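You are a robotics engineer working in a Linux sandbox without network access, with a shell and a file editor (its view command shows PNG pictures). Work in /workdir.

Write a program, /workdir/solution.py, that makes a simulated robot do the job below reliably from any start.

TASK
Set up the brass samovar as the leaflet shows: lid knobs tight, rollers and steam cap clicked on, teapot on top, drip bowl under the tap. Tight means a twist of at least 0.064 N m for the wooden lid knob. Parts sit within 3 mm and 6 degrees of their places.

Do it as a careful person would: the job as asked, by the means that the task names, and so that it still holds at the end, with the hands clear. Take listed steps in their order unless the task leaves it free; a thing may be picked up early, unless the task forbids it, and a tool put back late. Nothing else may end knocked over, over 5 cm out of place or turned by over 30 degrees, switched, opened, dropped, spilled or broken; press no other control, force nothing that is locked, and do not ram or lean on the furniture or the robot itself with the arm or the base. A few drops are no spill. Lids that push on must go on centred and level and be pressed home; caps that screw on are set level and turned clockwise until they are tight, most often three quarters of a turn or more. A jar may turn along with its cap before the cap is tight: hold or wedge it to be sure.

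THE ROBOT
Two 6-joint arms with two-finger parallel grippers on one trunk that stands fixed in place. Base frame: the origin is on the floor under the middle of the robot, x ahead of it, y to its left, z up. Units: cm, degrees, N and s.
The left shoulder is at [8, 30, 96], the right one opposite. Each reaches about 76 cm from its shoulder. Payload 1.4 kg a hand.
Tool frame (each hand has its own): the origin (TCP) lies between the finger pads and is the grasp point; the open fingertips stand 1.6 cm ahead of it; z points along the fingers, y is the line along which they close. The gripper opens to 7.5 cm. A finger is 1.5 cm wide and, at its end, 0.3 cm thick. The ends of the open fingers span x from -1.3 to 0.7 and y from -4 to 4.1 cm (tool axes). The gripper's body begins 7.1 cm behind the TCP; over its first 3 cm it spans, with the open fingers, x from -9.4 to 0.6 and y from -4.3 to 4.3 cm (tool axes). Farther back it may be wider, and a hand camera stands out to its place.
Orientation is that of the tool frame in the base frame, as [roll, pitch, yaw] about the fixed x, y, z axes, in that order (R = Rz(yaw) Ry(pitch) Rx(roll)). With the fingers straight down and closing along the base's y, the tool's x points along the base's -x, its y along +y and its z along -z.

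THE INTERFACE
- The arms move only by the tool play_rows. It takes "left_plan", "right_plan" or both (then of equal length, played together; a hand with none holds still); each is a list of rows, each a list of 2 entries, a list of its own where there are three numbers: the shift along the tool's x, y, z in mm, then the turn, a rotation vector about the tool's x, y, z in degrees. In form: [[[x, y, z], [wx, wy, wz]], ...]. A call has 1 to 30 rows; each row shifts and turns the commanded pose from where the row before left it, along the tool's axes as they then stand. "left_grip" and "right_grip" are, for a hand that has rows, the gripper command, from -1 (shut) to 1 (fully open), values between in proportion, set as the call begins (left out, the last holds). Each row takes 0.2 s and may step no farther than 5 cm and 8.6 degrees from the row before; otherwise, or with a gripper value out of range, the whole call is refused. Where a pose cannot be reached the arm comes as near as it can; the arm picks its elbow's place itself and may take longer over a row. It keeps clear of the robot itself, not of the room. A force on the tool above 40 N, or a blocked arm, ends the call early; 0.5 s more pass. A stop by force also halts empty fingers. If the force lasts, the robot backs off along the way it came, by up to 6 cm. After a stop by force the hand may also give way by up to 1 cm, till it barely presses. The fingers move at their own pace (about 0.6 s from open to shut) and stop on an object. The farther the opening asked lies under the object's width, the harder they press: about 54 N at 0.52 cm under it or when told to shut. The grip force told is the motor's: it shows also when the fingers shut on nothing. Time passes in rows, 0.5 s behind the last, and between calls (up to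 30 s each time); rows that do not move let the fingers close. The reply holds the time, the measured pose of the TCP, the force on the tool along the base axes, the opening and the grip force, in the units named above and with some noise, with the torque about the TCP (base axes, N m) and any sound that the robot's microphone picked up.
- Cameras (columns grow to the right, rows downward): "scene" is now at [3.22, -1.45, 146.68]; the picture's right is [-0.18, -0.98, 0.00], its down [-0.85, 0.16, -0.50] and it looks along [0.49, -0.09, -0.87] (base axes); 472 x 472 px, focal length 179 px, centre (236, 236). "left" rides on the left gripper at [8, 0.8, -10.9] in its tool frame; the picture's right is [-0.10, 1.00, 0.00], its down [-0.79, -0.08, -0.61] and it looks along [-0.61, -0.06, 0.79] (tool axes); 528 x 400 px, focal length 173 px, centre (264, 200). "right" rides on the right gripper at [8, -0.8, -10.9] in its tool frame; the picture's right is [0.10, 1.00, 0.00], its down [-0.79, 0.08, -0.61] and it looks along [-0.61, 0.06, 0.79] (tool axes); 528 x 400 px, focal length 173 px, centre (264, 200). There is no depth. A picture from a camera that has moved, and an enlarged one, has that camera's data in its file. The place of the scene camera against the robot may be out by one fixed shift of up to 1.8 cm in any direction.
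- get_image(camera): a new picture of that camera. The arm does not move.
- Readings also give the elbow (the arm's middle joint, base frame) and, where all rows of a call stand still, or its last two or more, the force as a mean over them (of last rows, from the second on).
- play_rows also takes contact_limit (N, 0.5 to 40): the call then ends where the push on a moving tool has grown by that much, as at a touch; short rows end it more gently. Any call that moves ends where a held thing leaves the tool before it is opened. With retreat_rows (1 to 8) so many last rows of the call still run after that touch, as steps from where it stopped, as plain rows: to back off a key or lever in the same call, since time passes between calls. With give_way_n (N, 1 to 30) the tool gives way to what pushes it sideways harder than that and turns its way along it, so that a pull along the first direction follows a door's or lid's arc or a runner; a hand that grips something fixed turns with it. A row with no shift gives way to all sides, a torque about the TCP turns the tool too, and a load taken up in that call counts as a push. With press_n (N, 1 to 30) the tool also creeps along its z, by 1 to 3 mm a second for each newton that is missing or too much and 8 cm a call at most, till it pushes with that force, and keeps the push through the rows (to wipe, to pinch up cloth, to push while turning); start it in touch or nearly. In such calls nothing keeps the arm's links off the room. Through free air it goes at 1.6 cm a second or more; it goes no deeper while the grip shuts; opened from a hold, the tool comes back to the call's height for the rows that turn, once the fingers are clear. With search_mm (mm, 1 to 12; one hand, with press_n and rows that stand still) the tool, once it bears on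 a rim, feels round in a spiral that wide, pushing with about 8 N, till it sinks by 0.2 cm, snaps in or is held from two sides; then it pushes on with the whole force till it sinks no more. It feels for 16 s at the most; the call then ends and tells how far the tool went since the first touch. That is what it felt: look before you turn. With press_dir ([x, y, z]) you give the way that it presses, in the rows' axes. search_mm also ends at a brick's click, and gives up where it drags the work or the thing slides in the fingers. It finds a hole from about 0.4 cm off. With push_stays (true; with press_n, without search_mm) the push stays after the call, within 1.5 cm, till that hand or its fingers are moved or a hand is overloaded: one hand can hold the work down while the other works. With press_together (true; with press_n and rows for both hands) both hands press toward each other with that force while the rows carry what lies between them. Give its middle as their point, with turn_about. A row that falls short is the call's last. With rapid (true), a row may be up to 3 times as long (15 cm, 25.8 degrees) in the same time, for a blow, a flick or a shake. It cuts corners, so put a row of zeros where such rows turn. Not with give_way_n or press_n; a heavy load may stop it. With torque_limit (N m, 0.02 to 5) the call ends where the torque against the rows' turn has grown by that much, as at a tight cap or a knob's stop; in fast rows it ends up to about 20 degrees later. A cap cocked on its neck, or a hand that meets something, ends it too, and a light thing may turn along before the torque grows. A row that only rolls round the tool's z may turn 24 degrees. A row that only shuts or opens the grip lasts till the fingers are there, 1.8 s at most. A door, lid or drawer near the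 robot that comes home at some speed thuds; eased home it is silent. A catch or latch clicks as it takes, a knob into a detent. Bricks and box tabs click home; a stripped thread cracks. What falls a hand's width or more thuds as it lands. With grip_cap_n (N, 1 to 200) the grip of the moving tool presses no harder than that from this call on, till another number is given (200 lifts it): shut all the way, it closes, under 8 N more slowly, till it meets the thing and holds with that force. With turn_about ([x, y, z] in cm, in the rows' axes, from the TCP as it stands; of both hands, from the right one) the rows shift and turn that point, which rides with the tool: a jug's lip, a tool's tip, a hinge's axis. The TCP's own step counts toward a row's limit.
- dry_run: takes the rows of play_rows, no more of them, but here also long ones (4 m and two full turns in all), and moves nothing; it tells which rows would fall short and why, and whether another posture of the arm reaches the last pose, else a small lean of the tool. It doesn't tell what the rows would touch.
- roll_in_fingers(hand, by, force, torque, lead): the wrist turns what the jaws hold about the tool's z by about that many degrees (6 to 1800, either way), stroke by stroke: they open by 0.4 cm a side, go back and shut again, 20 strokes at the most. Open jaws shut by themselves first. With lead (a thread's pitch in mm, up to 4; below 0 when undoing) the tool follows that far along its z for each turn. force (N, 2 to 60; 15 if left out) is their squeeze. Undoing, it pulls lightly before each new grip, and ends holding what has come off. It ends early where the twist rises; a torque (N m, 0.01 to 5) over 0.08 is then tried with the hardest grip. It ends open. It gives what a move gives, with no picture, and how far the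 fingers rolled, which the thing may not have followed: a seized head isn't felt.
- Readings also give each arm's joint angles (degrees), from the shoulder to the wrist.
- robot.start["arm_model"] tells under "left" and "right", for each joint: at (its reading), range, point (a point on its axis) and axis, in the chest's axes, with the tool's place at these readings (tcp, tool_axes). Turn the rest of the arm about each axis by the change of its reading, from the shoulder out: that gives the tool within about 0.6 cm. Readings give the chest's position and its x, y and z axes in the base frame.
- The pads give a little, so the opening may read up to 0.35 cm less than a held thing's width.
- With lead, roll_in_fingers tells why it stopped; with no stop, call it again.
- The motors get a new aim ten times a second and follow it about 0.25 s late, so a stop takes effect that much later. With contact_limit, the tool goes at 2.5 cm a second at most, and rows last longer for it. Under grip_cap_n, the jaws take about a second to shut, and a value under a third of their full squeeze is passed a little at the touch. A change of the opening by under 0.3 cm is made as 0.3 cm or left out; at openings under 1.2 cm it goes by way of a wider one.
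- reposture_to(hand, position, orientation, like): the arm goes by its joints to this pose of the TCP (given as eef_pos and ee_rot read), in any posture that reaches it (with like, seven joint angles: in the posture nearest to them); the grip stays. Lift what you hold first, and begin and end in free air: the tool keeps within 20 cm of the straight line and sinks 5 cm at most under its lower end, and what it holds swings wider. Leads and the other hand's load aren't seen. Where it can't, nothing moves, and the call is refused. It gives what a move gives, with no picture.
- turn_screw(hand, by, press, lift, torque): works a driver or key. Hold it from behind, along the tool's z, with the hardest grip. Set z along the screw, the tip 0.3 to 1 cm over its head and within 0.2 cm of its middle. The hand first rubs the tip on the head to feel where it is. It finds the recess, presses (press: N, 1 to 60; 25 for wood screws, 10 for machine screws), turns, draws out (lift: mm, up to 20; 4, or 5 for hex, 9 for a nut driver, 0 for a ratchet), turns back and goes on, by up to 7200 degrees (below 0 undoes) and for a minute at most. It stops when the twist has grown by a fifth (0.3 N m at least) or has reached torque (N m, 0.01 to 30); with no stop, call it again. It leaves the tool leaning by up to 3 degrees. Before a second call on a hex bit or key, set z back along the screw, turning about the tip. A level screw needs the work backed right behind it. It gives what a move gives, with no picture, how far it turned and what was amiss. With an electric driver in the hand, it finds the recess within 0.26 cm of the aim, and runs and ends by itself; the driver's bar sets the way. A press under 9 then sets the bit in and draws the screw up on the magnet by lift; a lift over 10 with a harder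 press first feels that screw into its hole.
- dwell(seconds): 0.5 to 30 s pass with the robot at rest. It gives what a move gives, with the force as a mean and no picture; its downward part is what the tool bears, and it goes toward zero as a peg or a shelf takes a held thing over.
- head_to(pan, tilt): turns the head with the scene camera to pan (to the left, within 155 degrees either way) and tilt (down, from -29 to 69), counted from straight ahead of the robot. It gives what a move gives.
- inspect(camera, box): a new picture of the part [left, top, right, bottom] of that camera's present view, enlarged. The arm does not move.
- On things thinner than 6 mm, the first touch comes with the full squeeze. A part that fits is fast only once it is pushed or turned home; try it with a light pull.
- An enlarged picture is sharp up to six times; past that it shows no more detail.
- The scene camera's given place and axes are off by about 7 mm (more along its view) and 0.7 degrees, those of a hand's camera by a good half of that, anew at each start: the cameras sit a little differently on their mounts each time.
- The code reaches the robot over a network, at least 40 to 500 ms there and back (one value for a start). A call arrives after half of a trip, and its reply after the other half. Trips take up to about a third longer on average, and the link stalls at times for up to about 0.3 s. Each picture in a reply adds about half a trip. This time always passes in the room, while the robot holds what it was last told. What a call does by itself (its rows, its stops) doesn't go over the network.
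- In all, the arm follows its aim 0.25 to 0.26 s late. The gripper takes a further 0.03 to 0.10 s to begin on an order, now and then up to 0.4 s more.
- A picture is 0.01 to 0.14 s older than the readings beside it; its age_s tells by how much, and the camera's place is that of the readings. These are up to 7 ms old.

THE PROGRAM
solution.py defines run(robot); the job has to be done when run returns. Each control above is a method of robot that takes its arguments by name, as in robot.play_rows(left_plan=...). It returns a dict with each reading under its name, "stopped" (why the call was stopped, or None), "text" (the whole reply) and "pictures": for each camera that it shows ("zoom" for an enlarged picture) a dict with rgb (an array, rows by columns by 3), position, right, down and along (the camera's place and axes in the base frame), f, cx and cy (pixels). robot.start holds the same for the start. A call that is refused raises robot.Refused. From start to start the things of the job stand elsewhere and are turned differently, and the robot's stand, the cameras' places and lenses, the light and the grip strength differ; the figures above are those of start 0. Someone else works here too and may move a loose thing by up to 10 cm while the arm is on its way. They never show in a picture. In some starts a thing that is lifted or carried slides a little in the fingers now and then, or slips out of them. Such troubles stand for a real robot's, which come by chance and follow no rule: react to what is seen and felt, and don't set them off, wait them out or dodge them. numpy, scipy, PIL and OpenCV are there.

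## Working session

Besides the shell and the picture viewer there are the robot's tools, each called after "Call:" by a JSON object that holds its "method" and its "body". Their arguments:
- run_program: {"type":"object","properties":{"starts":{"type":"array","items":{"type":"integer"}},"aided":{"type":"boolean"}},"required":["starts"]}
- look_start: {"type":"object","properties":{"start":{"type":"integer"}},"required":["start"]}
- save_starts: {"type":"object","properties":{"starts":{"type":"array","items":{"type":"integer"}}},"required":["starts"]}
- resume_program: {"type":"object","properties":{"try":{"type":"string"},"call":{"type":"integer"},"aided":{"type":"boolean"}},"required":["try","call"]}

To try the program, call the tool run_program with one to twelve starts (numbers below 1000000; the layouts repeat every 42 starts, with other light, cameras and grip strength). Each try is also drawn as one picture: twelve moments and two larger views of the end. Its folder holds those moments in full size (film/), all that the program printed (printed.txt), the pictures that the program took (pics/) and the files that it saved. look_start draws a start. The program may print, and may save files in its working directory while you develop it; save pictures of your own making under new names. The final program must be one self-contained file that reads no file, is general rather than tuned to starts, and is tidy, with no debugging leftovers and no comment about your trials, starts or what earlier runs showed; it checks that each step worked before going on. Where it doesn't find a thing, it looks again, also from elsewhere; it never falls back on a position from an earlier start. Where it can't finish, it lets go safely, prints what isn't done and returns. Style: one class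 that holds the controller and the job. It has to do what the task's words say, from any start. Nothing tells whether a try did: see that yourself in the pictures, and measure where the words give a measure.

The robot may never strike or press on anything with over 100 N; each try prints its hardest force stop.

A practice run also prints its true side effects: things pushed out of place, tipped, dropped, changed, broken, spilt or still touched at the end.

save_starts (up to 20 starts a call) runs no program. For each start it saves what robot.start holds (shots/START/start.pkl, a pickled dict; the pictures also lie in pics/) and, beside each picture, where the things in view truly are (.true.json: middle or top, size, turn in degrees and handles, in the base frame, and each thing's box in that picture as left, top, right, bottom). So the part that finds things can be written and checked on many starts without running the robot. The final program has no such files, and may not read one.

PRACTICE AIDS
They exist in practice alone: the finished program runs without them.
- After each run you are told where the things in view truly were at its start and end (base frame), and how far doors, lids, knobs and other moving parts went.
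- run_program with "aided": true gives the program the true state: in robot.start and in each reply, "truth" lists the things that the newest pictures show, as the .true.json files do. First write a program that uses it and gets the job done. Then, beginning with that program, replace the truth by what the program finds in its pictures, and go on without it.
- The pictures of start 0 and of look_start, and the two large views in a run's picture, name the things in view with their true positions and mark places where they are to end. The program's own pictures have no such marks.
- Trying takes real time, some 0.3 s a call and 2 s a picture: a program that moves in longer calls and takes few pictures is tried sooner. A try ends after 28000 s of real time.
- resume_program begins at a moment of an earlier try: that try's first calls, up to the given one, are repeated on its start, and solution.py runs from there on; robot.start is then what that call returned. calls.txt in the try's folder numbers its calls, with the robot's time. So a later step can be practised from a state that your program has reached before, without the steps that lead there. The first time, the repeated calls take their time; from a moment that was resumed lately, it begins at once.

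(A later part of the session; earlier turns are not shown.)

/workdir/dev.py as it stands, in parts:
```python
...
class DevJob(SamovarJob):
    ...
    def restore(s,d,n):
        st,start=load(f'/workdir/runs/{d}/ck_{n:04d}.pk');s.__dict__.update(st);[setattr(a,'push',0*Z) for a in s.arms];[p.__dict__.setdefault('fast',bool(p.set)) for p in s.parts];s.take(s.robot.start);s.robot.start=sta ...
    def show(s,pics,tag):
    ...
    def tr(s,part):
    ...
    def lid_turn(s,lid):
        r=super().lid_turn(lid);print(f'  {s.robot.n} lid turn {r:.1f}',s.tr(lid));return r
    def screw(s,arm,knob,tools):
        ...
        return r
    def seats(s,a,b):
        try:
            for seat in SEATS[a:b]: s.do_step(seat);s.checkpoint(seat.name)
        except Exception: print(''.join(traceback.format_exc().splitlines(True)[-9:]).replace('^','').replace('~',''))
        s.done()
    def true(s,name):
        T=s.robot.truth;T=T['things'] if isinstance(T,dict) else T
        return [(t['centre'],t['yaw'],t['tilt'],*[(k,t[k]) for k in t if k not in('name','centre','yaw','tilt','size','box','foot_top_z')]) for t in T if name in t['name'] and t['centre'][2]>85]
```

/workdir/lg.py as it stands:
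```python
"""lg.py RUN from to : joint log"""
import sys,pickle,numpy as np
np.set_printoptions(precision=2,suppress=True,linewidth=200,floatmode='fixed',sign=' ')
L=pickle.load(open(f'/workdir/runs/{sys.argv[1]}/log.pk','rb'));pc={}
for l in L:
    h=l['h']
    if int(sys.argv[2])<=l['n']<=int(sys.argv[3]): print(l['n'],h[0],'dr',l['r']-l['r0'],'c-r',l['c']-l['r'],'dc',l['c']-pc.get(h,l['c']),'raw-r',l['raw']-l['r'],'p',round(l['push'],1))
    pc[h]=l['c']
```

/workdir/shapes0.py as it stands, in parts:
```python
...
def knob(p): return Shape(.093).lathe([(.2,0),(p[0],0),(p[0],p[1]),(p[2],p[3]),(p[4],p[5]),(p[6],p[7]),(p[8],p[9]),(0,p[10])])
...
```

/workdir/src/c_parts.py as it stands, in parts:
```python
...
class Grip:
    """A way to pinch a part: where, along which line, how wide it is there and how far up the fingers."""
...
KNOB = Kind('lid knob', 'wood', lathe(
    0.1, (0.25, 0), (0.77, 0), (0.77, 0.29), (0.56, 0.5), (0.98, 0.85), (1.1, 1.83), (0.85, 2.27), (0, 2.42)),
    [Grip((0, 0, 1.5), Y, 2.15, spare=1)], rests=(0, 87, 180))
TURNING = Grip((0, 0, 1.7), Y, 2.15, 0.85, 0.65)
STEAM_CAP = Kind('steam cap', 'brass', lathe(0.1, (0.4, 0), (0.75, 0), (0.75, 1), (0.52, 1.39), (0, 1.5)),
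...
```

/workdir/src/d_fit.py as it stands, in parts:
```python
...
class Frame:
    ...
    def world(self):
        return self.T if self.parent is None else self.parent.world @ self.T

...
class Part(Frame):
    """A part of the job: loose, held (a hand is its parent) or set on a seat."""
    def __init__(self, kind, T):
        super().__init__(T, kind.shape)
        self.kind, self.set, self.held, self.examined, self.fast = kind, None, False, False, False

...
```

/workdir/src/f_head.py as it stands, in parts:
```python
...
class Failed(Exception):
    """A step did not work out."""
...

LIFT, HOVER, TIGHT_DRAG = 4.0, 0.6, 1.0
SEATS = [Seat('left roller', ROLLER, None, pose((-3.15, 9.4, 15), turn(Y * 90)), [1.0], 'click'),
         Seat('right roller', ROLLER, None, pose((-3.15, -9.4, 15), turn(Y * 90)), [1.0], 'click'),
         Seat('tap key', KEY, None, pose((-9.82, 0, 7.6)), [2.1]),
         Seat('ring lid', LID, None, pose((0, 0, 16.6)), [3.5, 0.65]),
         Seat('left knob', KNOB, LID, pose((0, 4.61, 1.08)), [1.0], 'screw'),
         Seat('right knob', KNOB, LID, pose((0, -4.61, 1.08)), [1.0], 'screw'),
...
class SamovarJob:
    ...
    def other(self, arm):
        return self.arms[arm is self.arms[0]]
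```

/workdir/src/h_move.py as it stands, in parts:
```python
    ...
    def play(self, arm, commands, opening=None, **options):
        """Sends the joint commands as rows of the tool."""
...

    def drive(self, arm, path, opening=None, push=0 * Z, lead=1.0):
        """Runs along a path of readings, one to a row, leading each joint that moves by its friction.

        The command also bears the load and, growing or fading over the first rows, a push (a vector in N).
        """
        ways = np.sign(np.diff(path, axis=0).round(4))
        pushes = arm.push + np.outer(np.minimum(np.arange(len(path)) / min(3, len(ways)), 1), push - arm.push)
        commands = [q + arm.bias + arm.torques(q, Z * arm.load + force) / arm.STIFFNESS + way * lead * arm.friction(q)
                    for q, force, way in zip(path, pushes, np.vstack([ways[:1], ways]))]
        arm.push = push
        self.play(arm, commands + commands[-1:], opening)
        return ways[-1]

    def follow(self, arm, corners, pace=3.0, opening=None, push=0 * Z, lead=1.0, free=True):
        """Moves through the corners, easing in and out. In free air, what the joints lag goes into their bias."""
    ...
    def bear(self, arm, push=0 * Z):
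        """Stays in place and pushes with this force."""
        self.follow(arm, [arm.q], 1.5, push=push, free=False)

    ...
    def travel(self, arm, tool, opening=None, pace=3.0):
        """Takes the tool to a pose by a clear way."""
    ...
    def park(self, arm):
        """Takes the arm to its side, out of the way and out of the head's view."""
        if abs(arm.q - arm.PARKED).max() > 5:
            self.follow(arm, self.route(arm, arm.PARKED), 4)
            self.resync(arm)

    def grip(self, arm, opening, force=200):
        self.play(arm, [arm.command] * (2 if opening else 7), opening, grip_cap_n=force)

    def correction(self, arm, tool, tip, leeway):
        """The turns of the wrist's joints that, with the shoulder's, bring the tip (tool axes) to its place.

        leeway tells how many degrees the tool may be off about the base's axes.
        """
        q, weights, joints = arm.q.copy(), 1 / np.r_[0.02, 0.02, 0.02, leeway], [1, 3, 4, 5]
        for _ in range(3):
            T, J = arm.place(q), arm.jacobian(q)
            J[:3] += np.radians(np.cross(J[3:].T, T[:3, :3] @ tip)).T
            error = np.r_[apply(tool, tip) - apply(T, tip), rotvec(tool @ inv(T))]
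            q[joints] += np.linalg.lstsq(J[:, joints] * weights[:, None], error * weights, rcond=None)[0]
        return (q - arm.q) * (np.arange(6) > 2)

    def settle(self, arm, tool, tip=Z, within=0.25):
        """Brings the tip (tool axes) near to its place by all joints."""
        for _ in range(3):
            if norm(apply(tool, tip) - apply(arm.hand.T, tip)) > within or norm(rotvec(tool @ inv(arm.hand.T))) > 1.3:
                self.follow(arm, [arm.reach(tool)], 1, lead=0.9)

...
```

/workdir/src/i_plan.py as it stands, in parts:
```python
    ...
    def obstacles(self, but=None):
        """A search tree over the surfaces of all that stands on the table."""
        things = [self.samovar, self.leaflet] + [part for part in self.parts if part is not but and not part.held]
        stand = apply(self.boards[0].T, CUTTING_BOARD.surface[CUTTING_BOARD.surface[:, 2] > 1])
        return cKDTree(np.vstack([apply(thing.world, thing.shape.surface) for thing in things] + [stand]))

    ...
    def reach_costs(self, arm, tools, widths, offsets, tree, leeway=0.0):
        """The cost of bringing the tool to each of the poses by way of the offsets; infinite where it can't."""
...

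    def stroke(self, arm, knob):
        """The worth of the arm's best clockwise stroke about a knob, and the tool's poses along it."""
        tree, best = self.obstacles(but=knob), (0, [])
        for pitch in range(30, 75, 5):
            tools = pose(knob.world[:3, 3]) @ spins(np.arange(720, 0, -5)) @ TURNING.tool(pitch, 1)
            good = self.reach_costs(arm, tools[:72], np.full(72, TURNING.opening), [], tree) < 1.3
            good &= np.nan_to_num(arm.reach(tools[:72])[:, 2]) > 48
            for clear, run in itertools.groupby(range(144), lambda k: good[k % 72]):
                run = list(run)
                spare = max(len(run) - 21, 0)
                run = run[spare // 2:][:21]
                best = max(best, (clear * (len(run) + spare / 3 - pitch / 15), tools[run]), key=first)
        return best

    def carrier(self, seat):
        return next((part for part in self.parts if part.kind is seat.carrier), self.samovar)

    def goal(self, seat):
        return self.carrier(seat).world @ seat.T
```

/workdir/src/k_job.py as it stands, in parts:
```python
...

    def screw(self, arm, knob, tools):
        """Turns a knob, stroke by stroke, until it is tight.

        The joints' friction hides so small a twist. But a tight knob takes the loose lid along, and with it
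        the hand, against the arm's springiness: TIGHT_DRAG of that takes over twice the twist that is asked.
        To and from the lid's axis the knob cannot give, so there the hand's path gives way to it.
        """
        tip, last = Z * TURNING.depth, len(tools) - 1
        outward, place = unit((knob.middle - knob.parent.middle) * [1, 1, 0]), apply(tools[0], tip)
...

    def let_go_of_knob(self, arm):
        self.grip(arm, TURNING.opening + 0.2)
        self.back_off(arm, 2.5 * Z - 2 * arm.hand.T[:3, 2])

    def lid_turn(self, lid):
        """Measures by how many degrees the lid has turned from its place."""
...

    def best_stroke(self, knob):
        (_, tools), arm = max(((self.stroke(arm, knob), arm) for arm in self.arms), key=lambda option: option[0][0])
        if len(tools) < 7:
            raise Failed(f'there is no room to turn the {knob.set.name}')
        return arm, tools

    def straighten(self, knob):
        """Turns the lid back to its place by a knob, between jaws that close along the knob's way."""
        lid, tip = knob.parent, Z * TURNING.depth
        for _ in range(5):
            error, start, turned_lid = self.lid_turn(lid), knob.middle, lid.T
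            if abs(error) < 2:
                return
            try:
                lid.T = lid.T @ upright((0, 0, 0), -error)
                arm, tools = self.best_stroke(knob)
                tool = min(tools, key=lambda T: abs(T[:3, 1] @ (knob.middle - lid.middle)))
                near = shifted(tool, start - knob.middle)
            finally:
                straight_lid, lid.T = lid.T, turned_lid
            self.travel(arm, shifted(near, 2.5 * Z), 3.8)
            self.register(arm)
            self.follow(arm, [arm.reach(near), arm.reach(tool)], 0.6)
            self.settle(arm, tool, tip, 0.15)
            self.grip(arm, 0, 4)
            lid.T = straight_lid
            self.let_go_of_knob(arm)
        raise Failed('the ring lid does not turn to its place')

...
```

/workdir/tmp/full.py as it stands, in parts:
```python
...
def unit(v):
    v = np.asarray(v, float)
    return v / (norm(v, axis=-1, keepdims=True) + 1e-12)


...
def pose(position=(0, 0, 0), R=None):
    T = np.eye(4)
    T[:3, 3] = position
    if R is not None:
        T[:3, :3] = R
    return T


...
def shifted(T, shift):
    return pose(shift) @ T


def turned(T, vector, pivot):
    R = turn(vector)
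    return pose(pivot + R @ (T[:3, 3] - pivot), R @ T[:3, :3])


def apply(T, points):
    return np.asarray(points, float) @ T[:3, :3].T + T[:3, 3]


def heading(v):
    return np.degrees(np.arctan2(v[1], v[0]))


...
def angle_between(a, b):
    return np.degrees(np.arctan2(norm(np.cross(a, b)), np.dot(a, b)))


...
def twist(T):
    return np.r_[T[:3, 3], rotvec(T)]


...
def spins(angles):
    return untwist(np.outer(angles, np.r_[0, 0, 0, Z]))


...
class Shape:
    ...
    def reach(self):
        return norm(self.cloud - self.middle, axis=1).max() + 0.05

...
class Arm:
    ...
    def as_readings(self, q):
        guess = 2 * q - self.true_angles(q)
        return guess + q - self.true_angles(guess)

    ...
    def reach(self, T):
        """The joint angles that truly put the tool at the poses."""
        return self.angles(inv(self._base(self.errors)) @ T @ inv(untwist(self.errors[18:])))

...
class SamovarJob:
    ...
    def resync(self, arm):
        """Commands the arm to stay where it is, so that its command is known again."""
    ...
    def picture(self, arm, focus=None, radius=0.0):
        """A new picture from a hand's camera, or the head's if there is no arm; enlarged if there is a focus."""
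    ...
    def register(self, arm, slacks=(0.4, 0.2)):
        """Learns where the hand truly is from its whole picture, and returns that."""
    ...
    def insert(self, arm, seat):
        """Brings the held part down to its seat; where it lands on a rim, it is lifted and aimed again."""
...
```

```bash
cd /workdir && cat t6.py tp.py | head -80
```

```text
from tp import *
for s in range(0,20):
    J=world(s)
    if J.samovar.T[0,3]<55 and s%4:continue
    out=f'{s:2d} {J.samovar.T[:2,3].round()}'
    J.parts=[]
    for seat in SEATS[:4]:
        p=Part(seat.kind,J.goal(seat));p.set=True;J.parts.append(p)
    for seat,arm in zip(SEATS[4:6],J.arms):
        tree=J.obstacles();g=KNOB.grips[0];out+=' |'
        for pitch in (30,40,50,55,60,65,70,75):
            tools=J.goal(seat)@spins(np.arange(0,360,5))@g.tool(pitch,1)
            ok=J.reach_costs(arm,tools,np.full(len(tools),g.opening),[],tree)<1.6
            ok&=np.nan_to_num(arm.reach(tools)[:,2])>42
            best=run=0
            for o in np.r_[ok,ok]: run=run+1 if o else 0;best=max(best,run)
            out+=f'{5*best:4d}'
        p=Part(seat.kind,J.goal(seat));p.set=True;J.parts.append(p)
    print(out)
"""offline planner test on true layouts"""
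from dv import *
def world(s):
    J=SamovarJob(None);tr=truth(s);g=lambda n:[t for t in tr if n in t['name']]
    t=g('charcoal')[0];J.samovar=Frame(upright((*t['centre'][:2],74),t['yaw']+90)@pose((3.4,0,0)),SAMOVAR)
    J.boards=[Frame(upright((*g(n)[0]['centre'][:2],74),g(n)[0]['yaw']),sh) for n,sh in(('cutting',CUTTING_BOARD),('green',GREEN_BOARD))]
    b=J.boards[0].T[:3,3];J.table=Frame(pose((b[0]-16,J.samovar.T[1,3],74)),TABLE);J.leaflet=Frame(pose(b+[21,5,0]),LEAFLET)
    seen=set()
    for t in tr:
        k=NAMES.get(t['name'])
        if not k:continue
        tilt=90 if k is ROLLER else t['tilt'] if t['tilt']>60 else 0
        c=np.array(t['centre']);c[2]=J.floor(c)
        J.parts.append(Part(k,shifted(k.resting(tilt,t['yaw']+90),c)))
    for a in J.arms:a.moved_to(np.array([-69,0,90,80,90,0.]));a.opened_to(7.5)
    return J
def desc(J,arm,T):
    return f"az{heading(T[:3,2]):4.0f} t{angle_between(T[:3,2],-Z):3.0f}"
if __name__=='__main__':
  for s in [int(a) for a in sys.argv[1:]]:
    J=world(s);print('==',s,J.samovar.T[:2,3]);t0=time.time();out=''
    for seat in SEATS:
        c=[p for p in J.parts if p.kind is seat.kind and not p.set]
        if not c:
            p=Part(seat.kind,J.goal(seat));p.set=True;J.parts.append(p);out+=f' {seat.name}:-';continue
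        p=c[0];out+=f' | {seat.name}:';t1=time.time()
        for leg in range(4):
            cost,arm,grip,tool,stop=J.plan(p,seat)
            out+=f" {arm.name[0].upper()}{cost:.1f}t{angle_between(tool[:3,2],-Z):.0f}"
            if stop is None or cost>1e3:break
            p.T=stop
        p.T=J.goal(seat);p.set=True
    print(out,round(time.time()-t0),'s')
```

```bash
cd /workdir && cp -r src tmp/src_ctx5 && python3 - <<'E'
import re
def sub(f,a,b):
    s=open(f).read();assert s.count(a)==1,(f,a,s.count(a));open(f,'w').write(s.replace(a,b))
def between(f,a,b,new):
    s=open(f).read();i=s.index(a);j=s.index(b,i) if b else len(s);open(f,'w').write(s[:i]+new+s[j:])
open('ed.py','w').write('''def sub(f,a,b):
    f='/workdir/src/'+f+'.py' if '.' not in f else f
    s=open(f).read();assert s.count(a)==1,(f,a,s.count(a));open(f,'w').write(s.replace(a,b))
def between(f,a,b,new):
    f='/workdir/src/'+f+'.py' if '.' not in f else f
    s=open(f).read();i=s.index(a);j=s.index(b,i) if b else len(s);open(f,'w').write(s[:i]+new+s[j:])
''')
sub('src/c_parts.py',"TURNING = Grip((0, 0, 1.7), Y, 2.15, 0.85, 0.65)","TURNING = Grip((0, 0, 1.9), Y, 2.15, 1.0, 1.0)")
sub('src/h_move.py',"def drive(self, arm, path, opening=None, push=0 * Z, lead=1.0):","def drive(self, arm, path, opening=None, push=0 * Z, lead=1.0, **options):")
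sub('src/h_move.py',"self.play(arm, commands + commands[-1:], opening)","self.play(arm, commands + commands[-1:], opening, **options)")
between('src/h_move.py',"    def grip(","    def correction(",'''    def grip(self, arm, opening, force=200):
        """Moves the fingers, with the arm at ease lest their jolt set a joint slipping."""
        self.drive(arm, np.tile(arm.readings, (2 if opening else 6, 1)), opening, grip_cap_n=force)

''')
between('src/i_plan.py',"    def stroke(","    def carrier(",'''    def stroke(self, knob):
        """The best arm to turn a knob, and the tool's poses along its clockwise stroke, seen from the knob's seat."""
        tree, place, best = self.obstacles(but=knob), pose(self.goal(knob.set)[:3, 3]), (np.inf, None, None)
        outward = unit((knob.middle - knob.parent.middle) * [1, 1, 0])
        for arm, pitch in itertools.product(self.arms, range(30, 75, 5)):
            tools = spins(np.arange(360, 0, -5)) @ TURNING.tool(pitch, 1)
            costs = self.reach_costs(arm, place @ tools, np.full(72, TURNING.opening), [], tree)
            lean = np.nan_to_num(arm.reach(place @ tools)[:, 1])
            for start, length in itertools.product(range(72), (7, 10, 13, 16)):
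                steps = np.arange(start, start + length) % 72
                cost = costs[steps].max() + np.ptp(lean[steps]) / 15 + abs(tools[steps, :3, 1] @ outward).min()
                best = min(best, (cost + pitch / 60 + 30 / length, arm, tools[steps]), key=first)
        if not best[1]:
            raise Failed(f'there is no room to turn the {knob.set.name}')
        return best[1:]

''')
between('src/k_job.py',"    def screw(","    def let_go_of_knob(",'''    def screw(self, knob):
        """Turns a knob stroke by stroke, and returns how far it has dragged the hand at last.

        It runs down in a light grip, which slips before the samovar would rock; then the grip is firm.
        The joints' friction hides so small a twist as is asked. But a tight knob takes the loose lid along,
        and with it the hand against the arm's springiness, and TIGHT_DRAG of that takes twice that twist.
        """
        (arm, stroke), lid, tip = self.stroke(knob), knob.parent, Z * TURNING.depth
        step, last, drag = len(stroke) // 2, len(stroke) - 1, 0

        def tools(rise=0.0):
            return shifted(stroke, self.goal(knob.set)[:3, 3] + rise * Z)

        def arc(poses):
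            return np.array([arm.as_readings(q) for q in arm.reach(poses)])

        self.park(self.other(arm))
        self.travel(arm, tools(2.5)[step], TURNING.opening)
        self.register(arm)
        self.follow(arm, [arm.reach(tools()[step])], 0.8)
        for count in range(2200 // (5 * last)):
            if count % 3 == 0 or knob.turned > THREAD:
                self.lid_turn(lid)
            self.drive(arm, arc(tools()[step::-1]))
            self.settle(arm, tools()[0], tip, 0.4)
            self.grip(arm, 0, 12 if knob.turned > THREAD else 2)
            start, step = apply(arm.hand.T, tip), 0
            poses, onward = tools((start - apply(tools()[0], tip))[2]), unit(np.cross(knob.middle - lid.middle, Z))
            while step < last and drag < TIGHT_DRAG:
                if abs(arm.width - TURNING.width) > 0.4:
                    raise Failed(f'the fingers lost the {knob.set.name}')
                steps = np.arange(step, min(step + (last if knob.turned <= THREAD else 3 if drag < 0.4 else 1), last) + 1)
                self.drive(arm, arc(poses[steps]), push=-0.5 * Z)
                step, drag = steps[-1], (apply(arm.hand.T, tip) - start) @ onward
            knob.turned += 5 * step
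            if drag >= TIGHT_DRAG:
                break
            self.grip(arm, TURNING.opening)
        self.bear(arm)
        self.let_go_of_knob(arm)
        return drag

''')
sub('src/k_job.py',"self.grip(arm, TURNING.opening + 0.2)","self.grip(arm, TURNING.opening)")
between('src/k_job.py',"    def best_stroke(","    def straighten(","")
sub('src/k_job.py','''                arm, tools = self.best_stroke(knob)
                tool = min(tools, key=lambda T: abs(T[:3, 1] @ (knob.middle - lid.middle)))
''','''                arm, tools = self.stroke(knob)
                tool = shifted(min(tools, key=lambda T: abs(T[:3, 1] @ (knob.middle - lid.middle))), self.goal(knob.set)[:3, 3])
''')
sub('src/k_job.py','''        arm, tools = self.best_stroke(knob)
        drag = self.screw(arm, knob, tools)
''','''        drag = self.screw(knob)
''')
sub('src/f_head.py',"LIFT, HOVER, TIGHT_DRAG = 4.0, 0.6, 1.0","LIFT, HOVER, TIGHT_DRAG, THREAD = 4.0, 0.6, 1.0, 1000")
sub('src/d_fit.py',"self.kind, self.set, self.held, self.examined, self.fast = kind, None, False, False, False","self.kind, self.set, self.held, self.examined, self.fast, self.turned = kind, None, False, False, False, 0")
between('dev.py',"    def screw(","    def seats(",'''    def screw(s,knob):
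        s.sc=knob;s.drags=[]
        try: return super().screw(knob)
        finally:
            s.sc=None;print(f'  {s.robot.n} screw turned {knob.turned}',s.tr(knob));open('screw.txt','a').write('\\n'.join(s.drags)+'\\n')
    def stroke(s,knob):
        a,t=super().stroke(knob);s.loud and print('  stroke',a.name,len(t),'pitch',round(angle_between(t[0][:3,2],-Z)),'az',round(heading(t[0][:3,2])));return a,t
    sc=None
    def drive(s,arm,*a,**k):
        r=super().drive(arm,*a,**k)
        if s.sc:
            d=apply(arm.hand.T,Z*TURNING.depth)-s.goal(s.sc.set)[:3,3]
            s.drags.append(f"{s.robot.n} w{arm.width:.2f} {d} az{heading(arm.hand.T[:3,2]):4.0f} Mz {s.reply[arm.name+'_torque'][2]} T{s.sc.turned} "+s.tr(s.sc)[:32]+str(getattr(s,'S',np.eye(4))[:2,3]))
        return r
''')
sub('dev.py',"[p.__dict__.setdefault('fast',bool(p.set)) for p in s.parts]","[(p.__dict__.setdefault('fast',bool(p.set)),p.__dict__.setdefault('turned',0)) for p in s.parts]")
sub('dev.py',"r=super().lid_turn(lid);print(","r=super().lid_turn(lid);(not s.sc or abs(r)>3) and print(")
E
cat > t6.py <<'E'
from tp import *
for s in range(0,20):
    J=world(s)
    if J.samovar.T[0,3]<55 and s%4:continue
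    out=f'{s:2d} {J.samovar.T[:2,3].round()}'
    J.parts=[]
    for seat in SEATS[:6]:
        p=Part(seat.kind,seat.T);p.parent=J.carrier(seat);p.set=seat;J.parts.append(p)
        if seat.kind is KNOB:
            a,t=J.stroke(p);q=a.reach(shifted(t,J.goal(seat)[:3,3]))
            out+=f' | {a.name[0]} n{len(t)} p{angle_between(t[0][:3,2],-Z):.0f} az{heading(t[0][:3,2]):.0f} J2 {np.ptp(q[:,1]):.0f} J3 {q[:,2].min():.0f}'
    print(out)
E
python3 t6.py
```

```text
 0 [56. -8.] | l n16 p50 az5 J2 11 J3 49 | r n16 p30 az60 J2 8 J3 44
 1 [ 55. -13.] | r n16 p30 az60 J2 7 J3 46 | r n16 p30 az55 J2 7 J3 58
 2 [ 56. -10.] | r n16 p35 az65 J2 9 J3 41 | r n16 p30 az55 J2 6 J3 55
 4 [ 45. -12.] | l n16 p30 az-10 J2 9 J3 38 | r n16 p30 az85 J2 12 J3 84
 8 [52. -3.] | l n16 p35 az5 J2 7 J3 54 | r n16 p30 az65 J2 6 J3 59
10 [58. -9.] | l n16 p55 az5 J2 11 J3 49 | r n16 p35 az55 J2 8 J3 50
11 [63. -3.] | l n16 p60 az10 J2 11 J3 56 | r n16 p55 az65 J2 14 J3 48
12 [56. -7.] | l n16 p50 az5 J2 10 J3 53 | r n16 p30 az60 J2 8 J3 42
13 [58. -8.] | l n16 p55 az5 J2 11 J3 54 | r n16 p30 az55 J2 8 J3 38
15 [62. -4.] | l n16 p60 az10 J2 10 J3 58 | r n16 p50 az60 J2 10 J3 53
16 [42. -8.] | l n16 p30 az-15 J2 8 J3 64 | r n16 p30 az90 J2 12 J3 87
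19 [57.  1.] | l n16 p40 az10 J2 10 J3 49 | r n16 p40 az65 J2 9 J3 46
```

```bash
cd /workdir && python3 - <<'E'
from ed import *
sub('i_plan',"lean = np.nan_to_num(arm.reach(place @ tools)[:, 1])","lean, bend = np.nan_to_num(arm.reach(place @ tools)[:, 1:3]).T\n            costs += np.maximum(70 - bend, 0) / 20")
E
python3 t6.py; cat > solution.py <<'E'
import sys;sys.path.insert(0,'/workdir')
from dev import *
def run(robot):
    J=DevJob(robot);J.restore('019_start0',264)
    for a in J.arms:J.resync(a)
    J.seats(4,12)
E
```

```text
 0 [56. -8.] | l n16 p60 az5 J2 9 J3 69 | r n16 p40 az60 J2 8 J3 65
 1 [ 55. -13.] | l n16 p65 az-0 J2 9 J3 69 | r n16 p35 az60 J2 9 J3 63
 2 [ 56. -10.] | l n16 p60 az-0 J2 11 J3 65 | r n16 p35 az60 J2 8 J3 62
 4 [ 45. -12.] | r n16 p30 az90 J2 11 J3 74 | r n16 p30 az85 J2 12 J3 84
 8 [52. -3.] | l n16 p45 az5 J2 8 J3 72 | r n16 p35 az65 J2 6 J3 68
10 [58. -9.] | l n16 p65 az5 J2 9 J3 68 | r n16 p45 az60 J2 10 J3 66
11 [63. -3.] | l n16 p65 az10 J2 10 J3 65 | r n16 p65 az65 J2 12 J3 67
12 [56. -7.] | l n16 p60 az5 J2 9 J3 71 | r n16 p40 az65 J2 11 J3 60
13 [58. -8.] | l n16 p65 az5 J2 9 J3 72 | r n16 p40 az60 J2 9 J3 60
15 [62. -4.] | l n16 p65 az10 J2 9 J3 66 | r n16 p60 az60 J2 9 J3 71
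16 [42. -8.] | l n16 p30 az-15 J2 8 J3 64 | r n16 p30 az90 J2 12 J3 87
19 [57.  1.] | l n16 p50 az10 J2 9 J3 69 | r n16 p50 az65 J2 8 J3 67
```

Call:
{"method": "resume_program", "body": {"try": "019_start0", "call": 264, "aided": true}}

```text
start 0: the program ran to its end; ended at 639 s after 86 calls; force stops 1, the hardest at 40 N; side effects: samovar knob2 is still touched; picture: runs/032_start0/film.png
truly, at the start (base frame, cm): brass charcoal samovar middle [53.0, -8.0, 84.3], turned -90.0 degrees; brass ring lid middle [50.0, 13.3, 76.2], turned 20.0 degrees; brass tap key middle [62.8, 25.3, 77.0], turned -145.0 degrees; flue cap middle [53.9, -28.4, 76.2], turned 178.0 degrees; brass crown middle [42.7, -30.0, 78.0], turned 178.0 degrees; little blue teapot middle [46.1, -52.2, 77.5], turned -25.0 degrees; little teapot lid middle [37.2, -19.4, 75.9], turned -63.0 degrees; brass drip bowl middle [53.6, -36.2, 76.5], turned 178.0 degrees; wooden lid knob middle [54.7, 30.2, 76.2], turned 116.0 degrees; wooden handle roller middle [43.7, 24.7, 75.8], turned 90.0 degrees; wooden lid knob middle [35.8, 32.0, 75.2], turned -167.0 degrees; wooden handle roller middle [53.5, 24.7, 75.8], turned 90.0 degrees; small steam cap middle [50.0, -23.1, 75.7], turned 178.0 degrees; striped cutting board middle [48.5, 19.5, 75.3], turned 0.0 degrees; dark green enamel board middle [47.9, -34.8, 74.5], turned 178.0 degrees
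truly, at the end (base frame, cm): brass charcoal samovar middle [52.6, -8.0, 84.3], turned -90.0 degrees; brass ring lid middle [56.0, -8.0, 91.8], turned -100.0 degrees; brass tap key middle [46.3, -8.1, 84.6], turned -89.0 degrees; flue cap middle [53.9, -28.4, 76.2], turned 178.0 degrees; brass crown middle [42.7, -30.0, 78.0], turned 178.0 degrees; little blue teapot middle [46.1, -52.2, 77.5], turned -25.0 degrees; little teapot lid middle [37.2, -19.4, 75.9], turned -63.0 degrees; brass drip bowl middle [53.6, -36.2, 76.5], turned 178.0 degrees; wooden handle roller middle [56.1, 1.3, 89.0], turned 89.0 degrees; wooden lid knob middle [56.8, -3.5, 93.1], turned -111.0 degrees; wooden handle roller middle [55.9, -17.5, 89.0], turned -90.0 degrees; small steam cap middle [50.0, -23.1, 75.7], turned 178.0 degrees; striped cutting board middle [48.5, 19.5, 75.3], turned 0.0 degrees; samovar leaflet middle [76.4, 20.0, 87.3], turned -90.0 degrees; dark green enamel board middle [47.9, -34.8, 74.5], turned 178.0 degrees
  272 pick lid knob left tilt 45 grip 2.15 1.1
  290 watch [0.65, 0.64] [ 0.24 -0.31  2.21] d 0.42 rot [4.7 0. ] true [ 0.1  4.5 21.1] y-169 t4 err [ 0.  -0.1  0. ]
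  290 present tilt 49 in hand [-0.15 -0.    0.22]
  308 enter 1.0 True [-0.02 -0.05  0.12] F [-1.7, 2.2, 3.6] rot [1.1 0. ] bias [ 0.  -0.1 -0.  -0.1  0.   0. ]
  319 sits True [0.46, 0.6, 0.68] [-0.05 -0.    0.26] [0.4 0. ] true [-0.1  4.6 19.1] y-169 t0 err [-0.   0.   0.1]
  323 lid turn 0.4 true [-0.1  0.  17.8] y-89 t0 err [0. 0. 0.]
  350 screw turned 225 true [ 0.8  4.5 19.1] y-111 t0 err [-0.9  0.1  0.1]
  File "/workdir/tmp/full.py", line 1095, in drive
    self.play(arm, commands + commands[-1:], opening, **options)
    
  File "/workdir/dev.py", line 32, in play
    try: super().play(arm,commands,opening,**o)
         
  File "/workdir/tmp/full.py", line 1079, in play
    raise Failed(f'the {arm.name} arm was stopped: {trouble}')
dv.Failed: the left arm was stopped: stopped in row 17 (left hand): the force on the tool passed its limit at 40 N (the readings are from after the stop); the commanded pose is now the measured one
```

```bash
cd /workdir && cat runs/032_start0/screw.txt; python3 lg.py 032_start0 324 352 | cut -c1-100
```

```text
324 w6.91 [-41.31 -48.98  13.76] az -62 Mz -0.02 T0 true [-0.1  4.6 19.1] y-169 t0 e[56.4 -8. ]
326 w3.15 [0.   0.01 4.43] az -40 Mz -0.05 T0 true [-0.1  4.6 19.1] y-169 t0 e[56.4 -8. ]
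328 w3.15 [-0.08  0.02  1.86] az -40 Mz -0.03 T0 true [-0.1  4.6 19.1] y-169 t0 e[56.4 -8. ]
332 w3.15 [-0.16  0.02  1.76] az  -0 Mz 0.0 T0 true [-0.1  4.6 19.1] y-169 t0 e[56.4 -8. ]
333 w2.10 [-0.12  0.1   1.8 ] az   0 Mz -0.02 T0 true [-0.1  4.6 19.1] y-169 t0 e[56.4 -8. ]
334 w2.10 [-0.    0.2   1.68] az -74 Mz 0.06 T0 true [-0.1  4.6 19.1] y117 t0 er[56.4 -8. ]
335 w3.11 [-0.04  0.13  1.72] az -75 Mz 0.04 T75 true [-0.1  4.6 19.1] y117 t0 er[56.4 -8. ]
336 w3.11 [-0.15  0.03  1.84] az  -0 Mz -0.04 T75 true [-0.1  4.6 19.1] y117 t0 er[56.4 -8. ]
337 w2.12 [-0.14  0.07  1.89] az  -0 Mz -0.01 T75 true [-0.1  4.6 19.1] y117 t0 er[56.4 -8. ]
338 w2.14 [-0.01  0.21  1.72] az -74 Mz 0.07 T75 true [-0.1  4.6 19.1] y47 t0 err[56.4 -8. ]
339 w3.15 [-0.13  0.09  1.67] az -75 Mz -0.01 T150 true [-0.1  4.6 19.1] y47 t0 err[56.4 -8. ]
340 w3.15 [-0.15 -0.06  1.82] az  -0 Mz -0.03 T150 true [-0.1  4.6 19.1] y47 t0 err[56.4 -8. ]
341 w2.10 [-0.08 -0.03  1.87] az  -0 Mz 0.02 T150 true [-0.1  4.5 19.1] y47 t0 err[56.4 -8. ]
342 w2.10 [-0.02  0.1   1.73] az -75 Mz 0.04 T150 true [-0.1  4.5 19.1] y-27 t0 er[56.4 -8. ]
343 w3.19 [-0.11  0.06  1.79] az -75 Mz 0.0 T225 true [-0.1  4.5 19.1] y-27 t0 er[56.4 -8. ]
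347 w3.17 [-0.1  -0.04  2.03] az   0 Mz -0.04 T225 true [-0.1  4.5 19.1] y-28 t0 er[56.4 -8. ]
348 w2.08 [-0.08  0.05  2.04] az   0 Mz 0.01 T225 true [ 0.   4.5 19.1] y-27 t0 er[56.4 -8. ]
324 r dr [-77.78 -20.93 -13.95  75.46  28.51  -6.76] c-r [-0.23 -0.38 -0.72  0.51  0.59 -0.21] dc [-
326 l dr [  3.01 -17.99  44.81 -45.99  14.53  19.20] c-r [ 0.27  1.03 -0.73 -0.75  0.62  0.68] dc [ 
328 l dr [ 0.18  1.39  3.79 -5.00  0.12  0.12] c-r [ 0.35  1.07  0.35 -0.69  0.83  0.63] dc [ 0.25  
332 l dr [  9.97   6.94 -13.76  15.31  42.22  28.80] c-r [ 0.25  1.24 -1.08  0.38  0.65  0.46] dc [ 
333 l dr [-0.07 -0.05  0.05 -0.01  0.07  0.08] c-r [ 0.10 -0.07 -0.17 -0.09  0.00 -0.01] dc [-0.22 -
334 l dr [-18.04   3.23  -5.66   5.61 -77.28 -55.98] c-r [-0.15  1.70 -1.55  1.60 -0.72 -0.67] dc [-
335 l dr [ 0.06  0.19 -0.54  0.57 -0.03  0.07] c-r [-0.04 -0.31  0.42 -0.67  0.10  0.00] dc [ 0.18 -
336 l dr [18.08 -3.61  6.70 -6.90 77.40 55.39] c-r [ 0.22  1.37 -1.39  0.89  0.61  0.75] dc [18.34 -
337 l dr [-0.04 -0.07  0.03  0.02  0.01  0.10] c-r [ 0.07 -0.06 -0.15 -0.12  0.06 -0.03] dc [-0.19 -
338 l dr [-18.13   3.58  -6.51   6.69 -77.43 -55.47] c-r [-0.15  1.57 -1.35  1.34 -0.67 -0.77] dc [-
339 l dr [ 0.15 -0.10  0.28 -0.23  0.05  0.10] c-r [-0.12 -0.03 -0.40  0.13  0.02 -0.02] dc [ 0.17 -
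340 l dr [18.10 -3.17  5.75 -6.14 77.50 55.49] c-r [ 0.13  1.13 -0.94  0.55  0.49  0.52] dc [18.36 -
341 l dr [-0.08 -0.15  0.35 -0.54 -0.03 -0.01] c-r [ 0.10  0.02 -0.48  0.44  0.10  0.08] dc [-0.10 -
342 l dr [-18.13   3.52  -6.49   6.81 -77.69 -55.60] c-r [-0.20  1.47 -1.21  1.40 -0.50 -0.74] dc [-
343 l dr [ 0.10 -0.11 -0.01  0.20  0.10  0.02] c-r [-0.07 -0.01 -0.11 -0.30 -0.03  0.06] dc [ 0.23 -
347 l dr [18.13 -2.90  5.00 -5.50 77.87 56.20] c-r [ 0.16  1.24 -0.79  0.27  0.35  0.21] dc [18.36 -
348 l dr [-0.04 -0.09  0.22 -0.18  0.13 -0.00] c-r [ 0.07 -0.03 -0.34  0.08 -0.06  0.08] dc [-0.13 -
350 l dr [-18.45   3.08  -5.33   5.58 -77.29 -56.00] c-r [ 0.05 -0.04  0.04 -0.07  0.03  0.01] dc [-
```

```bash
cd /workdir && cat > solution.py <<'E'
import sys;sys.path.insert(0,'/workdir')
from dev import *
def run(robot):
    J=DevJob(robot);J.restore('019_start0',264);J.robot.n=348
    L,R=J.arms
    for a in J.arms:J.resync(a)
    J.picture(L);J.picture(None)
    def st(): return f"{J.robot.n} w{L.width} az{heading(L.hand.T[:3,2]):.0f} {apply(L.hand.T,Z)} F{J.reply['left_contact_force']} {J.true('knob')} {J.true('ring lid')}"
    print(st())
    T=L.hand.T;p=apply(T,Z)
    try:
      for rep in range(6):
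        for k in range(0,15,15 if rep else 3):
            J.drive(L,np.array([L.as_readings(L.reach(turned(T,-5*Z*i,p))) for i in range(k,k+(16 if rep else 4))]),push=-.5*Z);print(st())
        J.grip(L,3.15)
        J.drive(L,np.array([L.as_readings(L.reach(turned(T,-5*Z*i,p))) for i in range(15,-1,-1)]))
        J.grip(L,0,2)
    except Failed as e: print(e,st())
E
```

```text
(no output)
```

Call:
{"method": "resume_program", "body": {"try": "032_start0", "call": 348, "aided": true}}

```text
start 0: the program ran to its end; ended at 713 s after 32 calls; force stops 0; side effects: samovar knob2 is still touched; picture: runs/033_start0/film.png
truly, at the start (base frame, cm): brass charcoal samovar middle [53.0, -8.0, 84.3], turned -90.0 degrees; brass ring lid middle [50.0, 13.3, 76.2], turned 20.0 degrees; brass tap key middle [62.8, 25.3, 77.0], turned -145.0 degrees; flue cap middle [53.9, -28.4, 76.2], turned 178.0 degrees; brass crown middle [42.7, -30.0, 78.0], turned 178.0 degrees; little blue teapot middle [46.1, -52.2, 77.5], turned -25.0 degrees; little teapot lid middle [37.2, -19.4, 75.9], turned -63.0 degrees; brass drip bowl middle [53.6, -36.2, 76.5], turned 178.0 degrees; wooden lid knob middle [54.7, 30.2, 76.2], turned 116.0 degrees; wooden handle roller middle [43.7, 24.7, 75.8], turned 90.0 degrees; wooden lid knob middle [35.8, 32.0, 75.2], turned -167.0 degrees; wooden handle roller middle [53.5, 24.7, 75.8], turned 90.0 degrees; small steam cap middle [50.0, -23.1, 75.7], turned 178.0 degrees; striped cutting board middle [48.5, 19.5, 75.3], turned 0.0 degrees; dark green enamel board middle [47.9, -34.8, 74.5], turned 178.0 degrees
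truly, at the end (base frame, cm): brass charcoal samovar middle [53.0, -8.0, 84.3], turned -90.0 degrees; brass ring lid middle [56.4, -8.1, 91.8], turned -92.0 degrees; brass tap key middle [46.6, -8.1, 84.6], turned -91.0 degrees; flue cap middle [53.9, -28.4, 76.2], turned 178.0 degrees; brass crown middle [42.7, -30.0, 78.0], turned 178.0 degrees; little blue teapot middle [46.1, -52.2, 77.5], turned -25.0 degrees; little teapot lid middle [37.2, -19.4, 75.9], turned -63.0 degrees; brass drip bowl middle [53.6, -36.2, 76.5], turned 178.0 degrees; wooden handle roller middle [56.4, 1.4, 89.0], turned 90.0 degrees; wooden lid knob middle [56.6, -3.5, 93.0], turned -110.0 degrees; wooden handle roller middle [56.3, -17.4, 89.0], turned -90.0 degrees; striped cutting board middle [48.5, 19.5, 75.3], turned 0.0 degrees; samovar leaflet middle [76.4, 20.0, 87.3], turned -90.0 degrees; dark green enamel board middle [47.9, -34.8, 74.5], turned 178.0 degrees
352 w2.06 az0 [56.71 -5.83 93.57] F[-0.5, -0.2, 0.8] [([56.4, -3.5, 93.1], -34.0, 0)] [([56.4, -8.1, 91.8], -90.0, 0)]
353 w2.06 az-14 [56.82 -5.66 93.6 ] F[2.8, -3.1, 0.7] [([56.4, -3.5, 93.1], -48.0, 0)] [([56.4, -8.1, 91.8], -90.0, 0)]
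354 w2.06 az-29 [56.82 -5.61 93.57] F[2.5, -2.3, 1.0] [([56.4, -3.5, 93.1], -63.0, 0)] [([56.4, -8.1, 91.8], -90.0, 0)]
355 w2.06 az-44 [56.76 -5.61 93.43] F[-2.0, 1.3, -0.2] [([56.4, -3.5, 93.1], -78.0, 0)] [([56.3, -8.1, 91.8], -91.0, 0)]
356 w2.06 az-59 [56.83 -5.64 93.43] F[-3.5, 1.4, -0.1] [([56.4, -3.5, 93.1], -93.0, 0)] [([56.4, -8.1, 91.8], -91.0, 0)]
357 w2.06 az-74 [56.88 -5.67 93.45] F[-4.3, 1.0, 0.6] [([56.4, -3.5, 93.1], -108.0, 0)] [([56.4, -8.1, 91.8], -91.0, 0)]
361 w2.08 az-74 [56.89 -5.54 93.18] F[-4.0, 0.6, -0.3] [([56.5, -3.5, 93.1], 179.0, 0)] [([56.4, -8.1, 91.8], -91.0, 0)]
365 w2.06 az-74 [56.89 -5.55 93.31] F[-4.2, 1.4, 0.3] [([56.5, -3.5, 93.0], 106.0, 0)] [([56.4, -8.1, 91.8], -92.0, 0)]
369 w2.04 az-74 [56.91 -5.56 93.28] F[-3.5, 1.5, -0.9] [([56.5, -3.5, 93.0], 34.0, 0)] [([56.4, -8.1, 91.8], -92.0, 0)]
373 w2.04 az-74 [56.95 -5.5  93.24] F[-5.1, 0.9, 0.1] [([56.5, -3.5, 93.0], -40.0, 0)] [([56.4, -8.1, 91.8], -92.0, 0)]
377 w2.04 az-74 [56.93 -5.5  93.29] F[-3.8, 1.1, 1.1] [([56.6, -3.5, 93.0], -110.0, 0)] [([56.4, -8.1, 91.8], -92.0, 0)]
```

```bash
cd /workdir
sed -n '/def screw/,$p' src/k_job.py
```

```text
    def screw(self, knob):
        """Turns a knob stroke by stroke, and returns how far it has dragged the hand at last.

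        It runs down in a light grip, which slips before the samovar would rock; then the grip is firm.
        The joints' friction hides so small a twist as is asked. But a tight knob takes the loose lid along,
        and with it the hand against the arm's springiness, and TIGHT_DRAG of that takes twice that twist.
        """
        (arm, stroke), lid, tip = self.stroke(knob), knob.parent, Z * TURNING.depth
        step, last, drag = len(stroke) // 2, len(stroke) - 1, 0

        def tools(rise=0.0):
            return shifted(stroke, self.goal(knob.set)[:3, 3] + rise * Z)

        def arc(poses):
            return np.array([arm.as_readings(q) for q in arm.reach(poses)])

        self.park(self.other(arm))
        self.travel(arm, tools(2.5)[step], TURNING.opening)
        self.register(arm)
        self.follow(arm, [arm.reach(tools()[step])], 0.8)
        for count in range(2200 // (5 * last)):
            if count % 3 == 0 or knob.turned > THREAD:
                self.lid_turn(lid)
            self.drive(arm, arc(tools()[step::-1]))
            self.settle(arm, tools()[0], tip, 0.4)
            self.grip(arm, 0, 12 if knob.turned > THREAD else 2)
            start, step = apply(arm.hand.T, tip), 0
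            poses, onward = tools((start - apply(tools()[0], tip))[2]), unit(np.cross(knob.middle - lid.middle, Z))
            while step < last and drag < TIGHT_DRAG:
                if abs(arm.width - TURNING.width) > 0.4:
                    raise Failed(f'the fingers lost the {knob.set.name}')
                steps = np.arange(step, min(step + (last if knob.turned <= THREAD else 3 if drag < 0.4 else 1), last) + 1)
                self.drive(arm, arc(poses[steps]), push=-0.5 * Z)
                step, drag = steps[-1], (apply(arm.hand.T, tip) - start) @ onward
            knob.turned += 5 * step
            if drag >= TIGHT_DRAG:
                break
            self.grip(arm, TURNING.opening)
        self.bear(arm)
        self.let_go_of_knob(arm)
        return drag

    def let_go_of_knob(self, arm):
        self.grip(arm, TURNING.opening)
        self.back_off(arm, 2.5 * Z - 2 * arm.hand.T[:3, 2])

    def lid_turn(self, lid):
        """Measures by how many degrees the lid has turned from its place."""
        self.track_samovar()
        pictures = self.views(lid.middle + Z, 8) + [self.picture(None, lid.middle + Z, 8)]
        self.observe(pictures, {}, (0.2, 0.1))
        snap(pictures, lid, grid_moves(lid.world, (0, 0, 0, 0, 0, 35), (1, 1, 1, 1, 1, 1)), 0.15)
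        self.observe(pictures, {lid: [0.05, 0.05, 0.03, 0.3, 0.3, 2]})
        return heading(lid.T[:3, 0])

    def straighten(self, knob):
        """Turns the lid back to its place by a knob, between jaws that close along the knob's way."""
        lid, tip = knob.parent, Z * TURNING.depth
        for _ in range(5):
            error, start, turned_lid = self.lid_turn(lid), knob.middle, lid.T
            if abs(error) < 2:
                return
            try:
                lid.T = lid.T @ upright((0, 0, 0), -error)
                arm, tools = self.stroke(knob)
                tool = shifted(min(tools, key=lambda T: abs(T[:3, 1] @ (knob.middle - lid.middle))), self.goal(knob.set)[:3, 3])
                near = shifted(tool, start - knob.middle)
            finally:
                straight_lid, lid.T = lid.T, turned_lid
            self.travel(arm, shifted(near, 2.5 * Z), 3.8)
            self.register(arm)
            self.follow(arm, [arm.reach(near), arm.reach(tool)], 0.6)
            self.settle(arm, tool, tip, 0.15)
            self.grip(arm, 0, 4)
            lid.T = straight_lid
            self.let_go_of_knob(arm)
        raise Failed('the ring lid does not turn to its place')

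    def tighten(self, knob):
        """Screws a knob down. It counts as tight once it is seen to have sunk and to have taken the lid along."""
        seat, lid = knob.set, knob.parent
        before = self.lid_turn(lid)
        if abs(before) > 5:
            self.straighten(knob)
            before = heading(lid.T[:3, 0])
        drag = self.screw(knob)
        knob.T = seat.T
        lid.T = lid.T @ upright((0, 0, 0), -np.degrees(drag / 4.6))
        along = before - self.lid_turn(lid)
        if drag < TIGHT_DRAG or along < 7:
            raise Failed(f'the {seat.name} is not tight yet')
        self.straighten(knob)
        knob.fast = self.sits(knob, seat) and self.seat_offset(knob, seat)[2] < 0.17

    # ------------------------------------------------------------ the job

    def begin(self):
        """Parks the arms, finds what is on the table and learns the errors of arms and cameras."""
        self.take(self.robot.start)
        for arm in self.arms:
            arm.camera.T = inv(arm.links(arm.readings)[6]) @ camera_pose(self.robot.start['pictures'][arm.name])
            self.resync(arm)
            self.follow(arm, [arm.PARKED], 4, 7.5)
        self.take(self.robot.head_to(pan=0, tilt=56))
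        picture = self.mosaic()
        self.find_fixtures(picture)
        for arm in self.arms:
            self.calibrate(arm)
            self.park(arm)
        self.find_parts(picture)

    def seated(self, seat):
        return next((part for part in self.parts if part.set is seat), None)

    def do_step(self, seat):
        if not self.seated(seat):
            self.set_part(seat)
        if not self.seated(seat).fast:
            self.tighten(self.seated(seat))
        if seat.kind is STEAM_CAP:
            self.straighten(self.seated(SEATS[4]))
```

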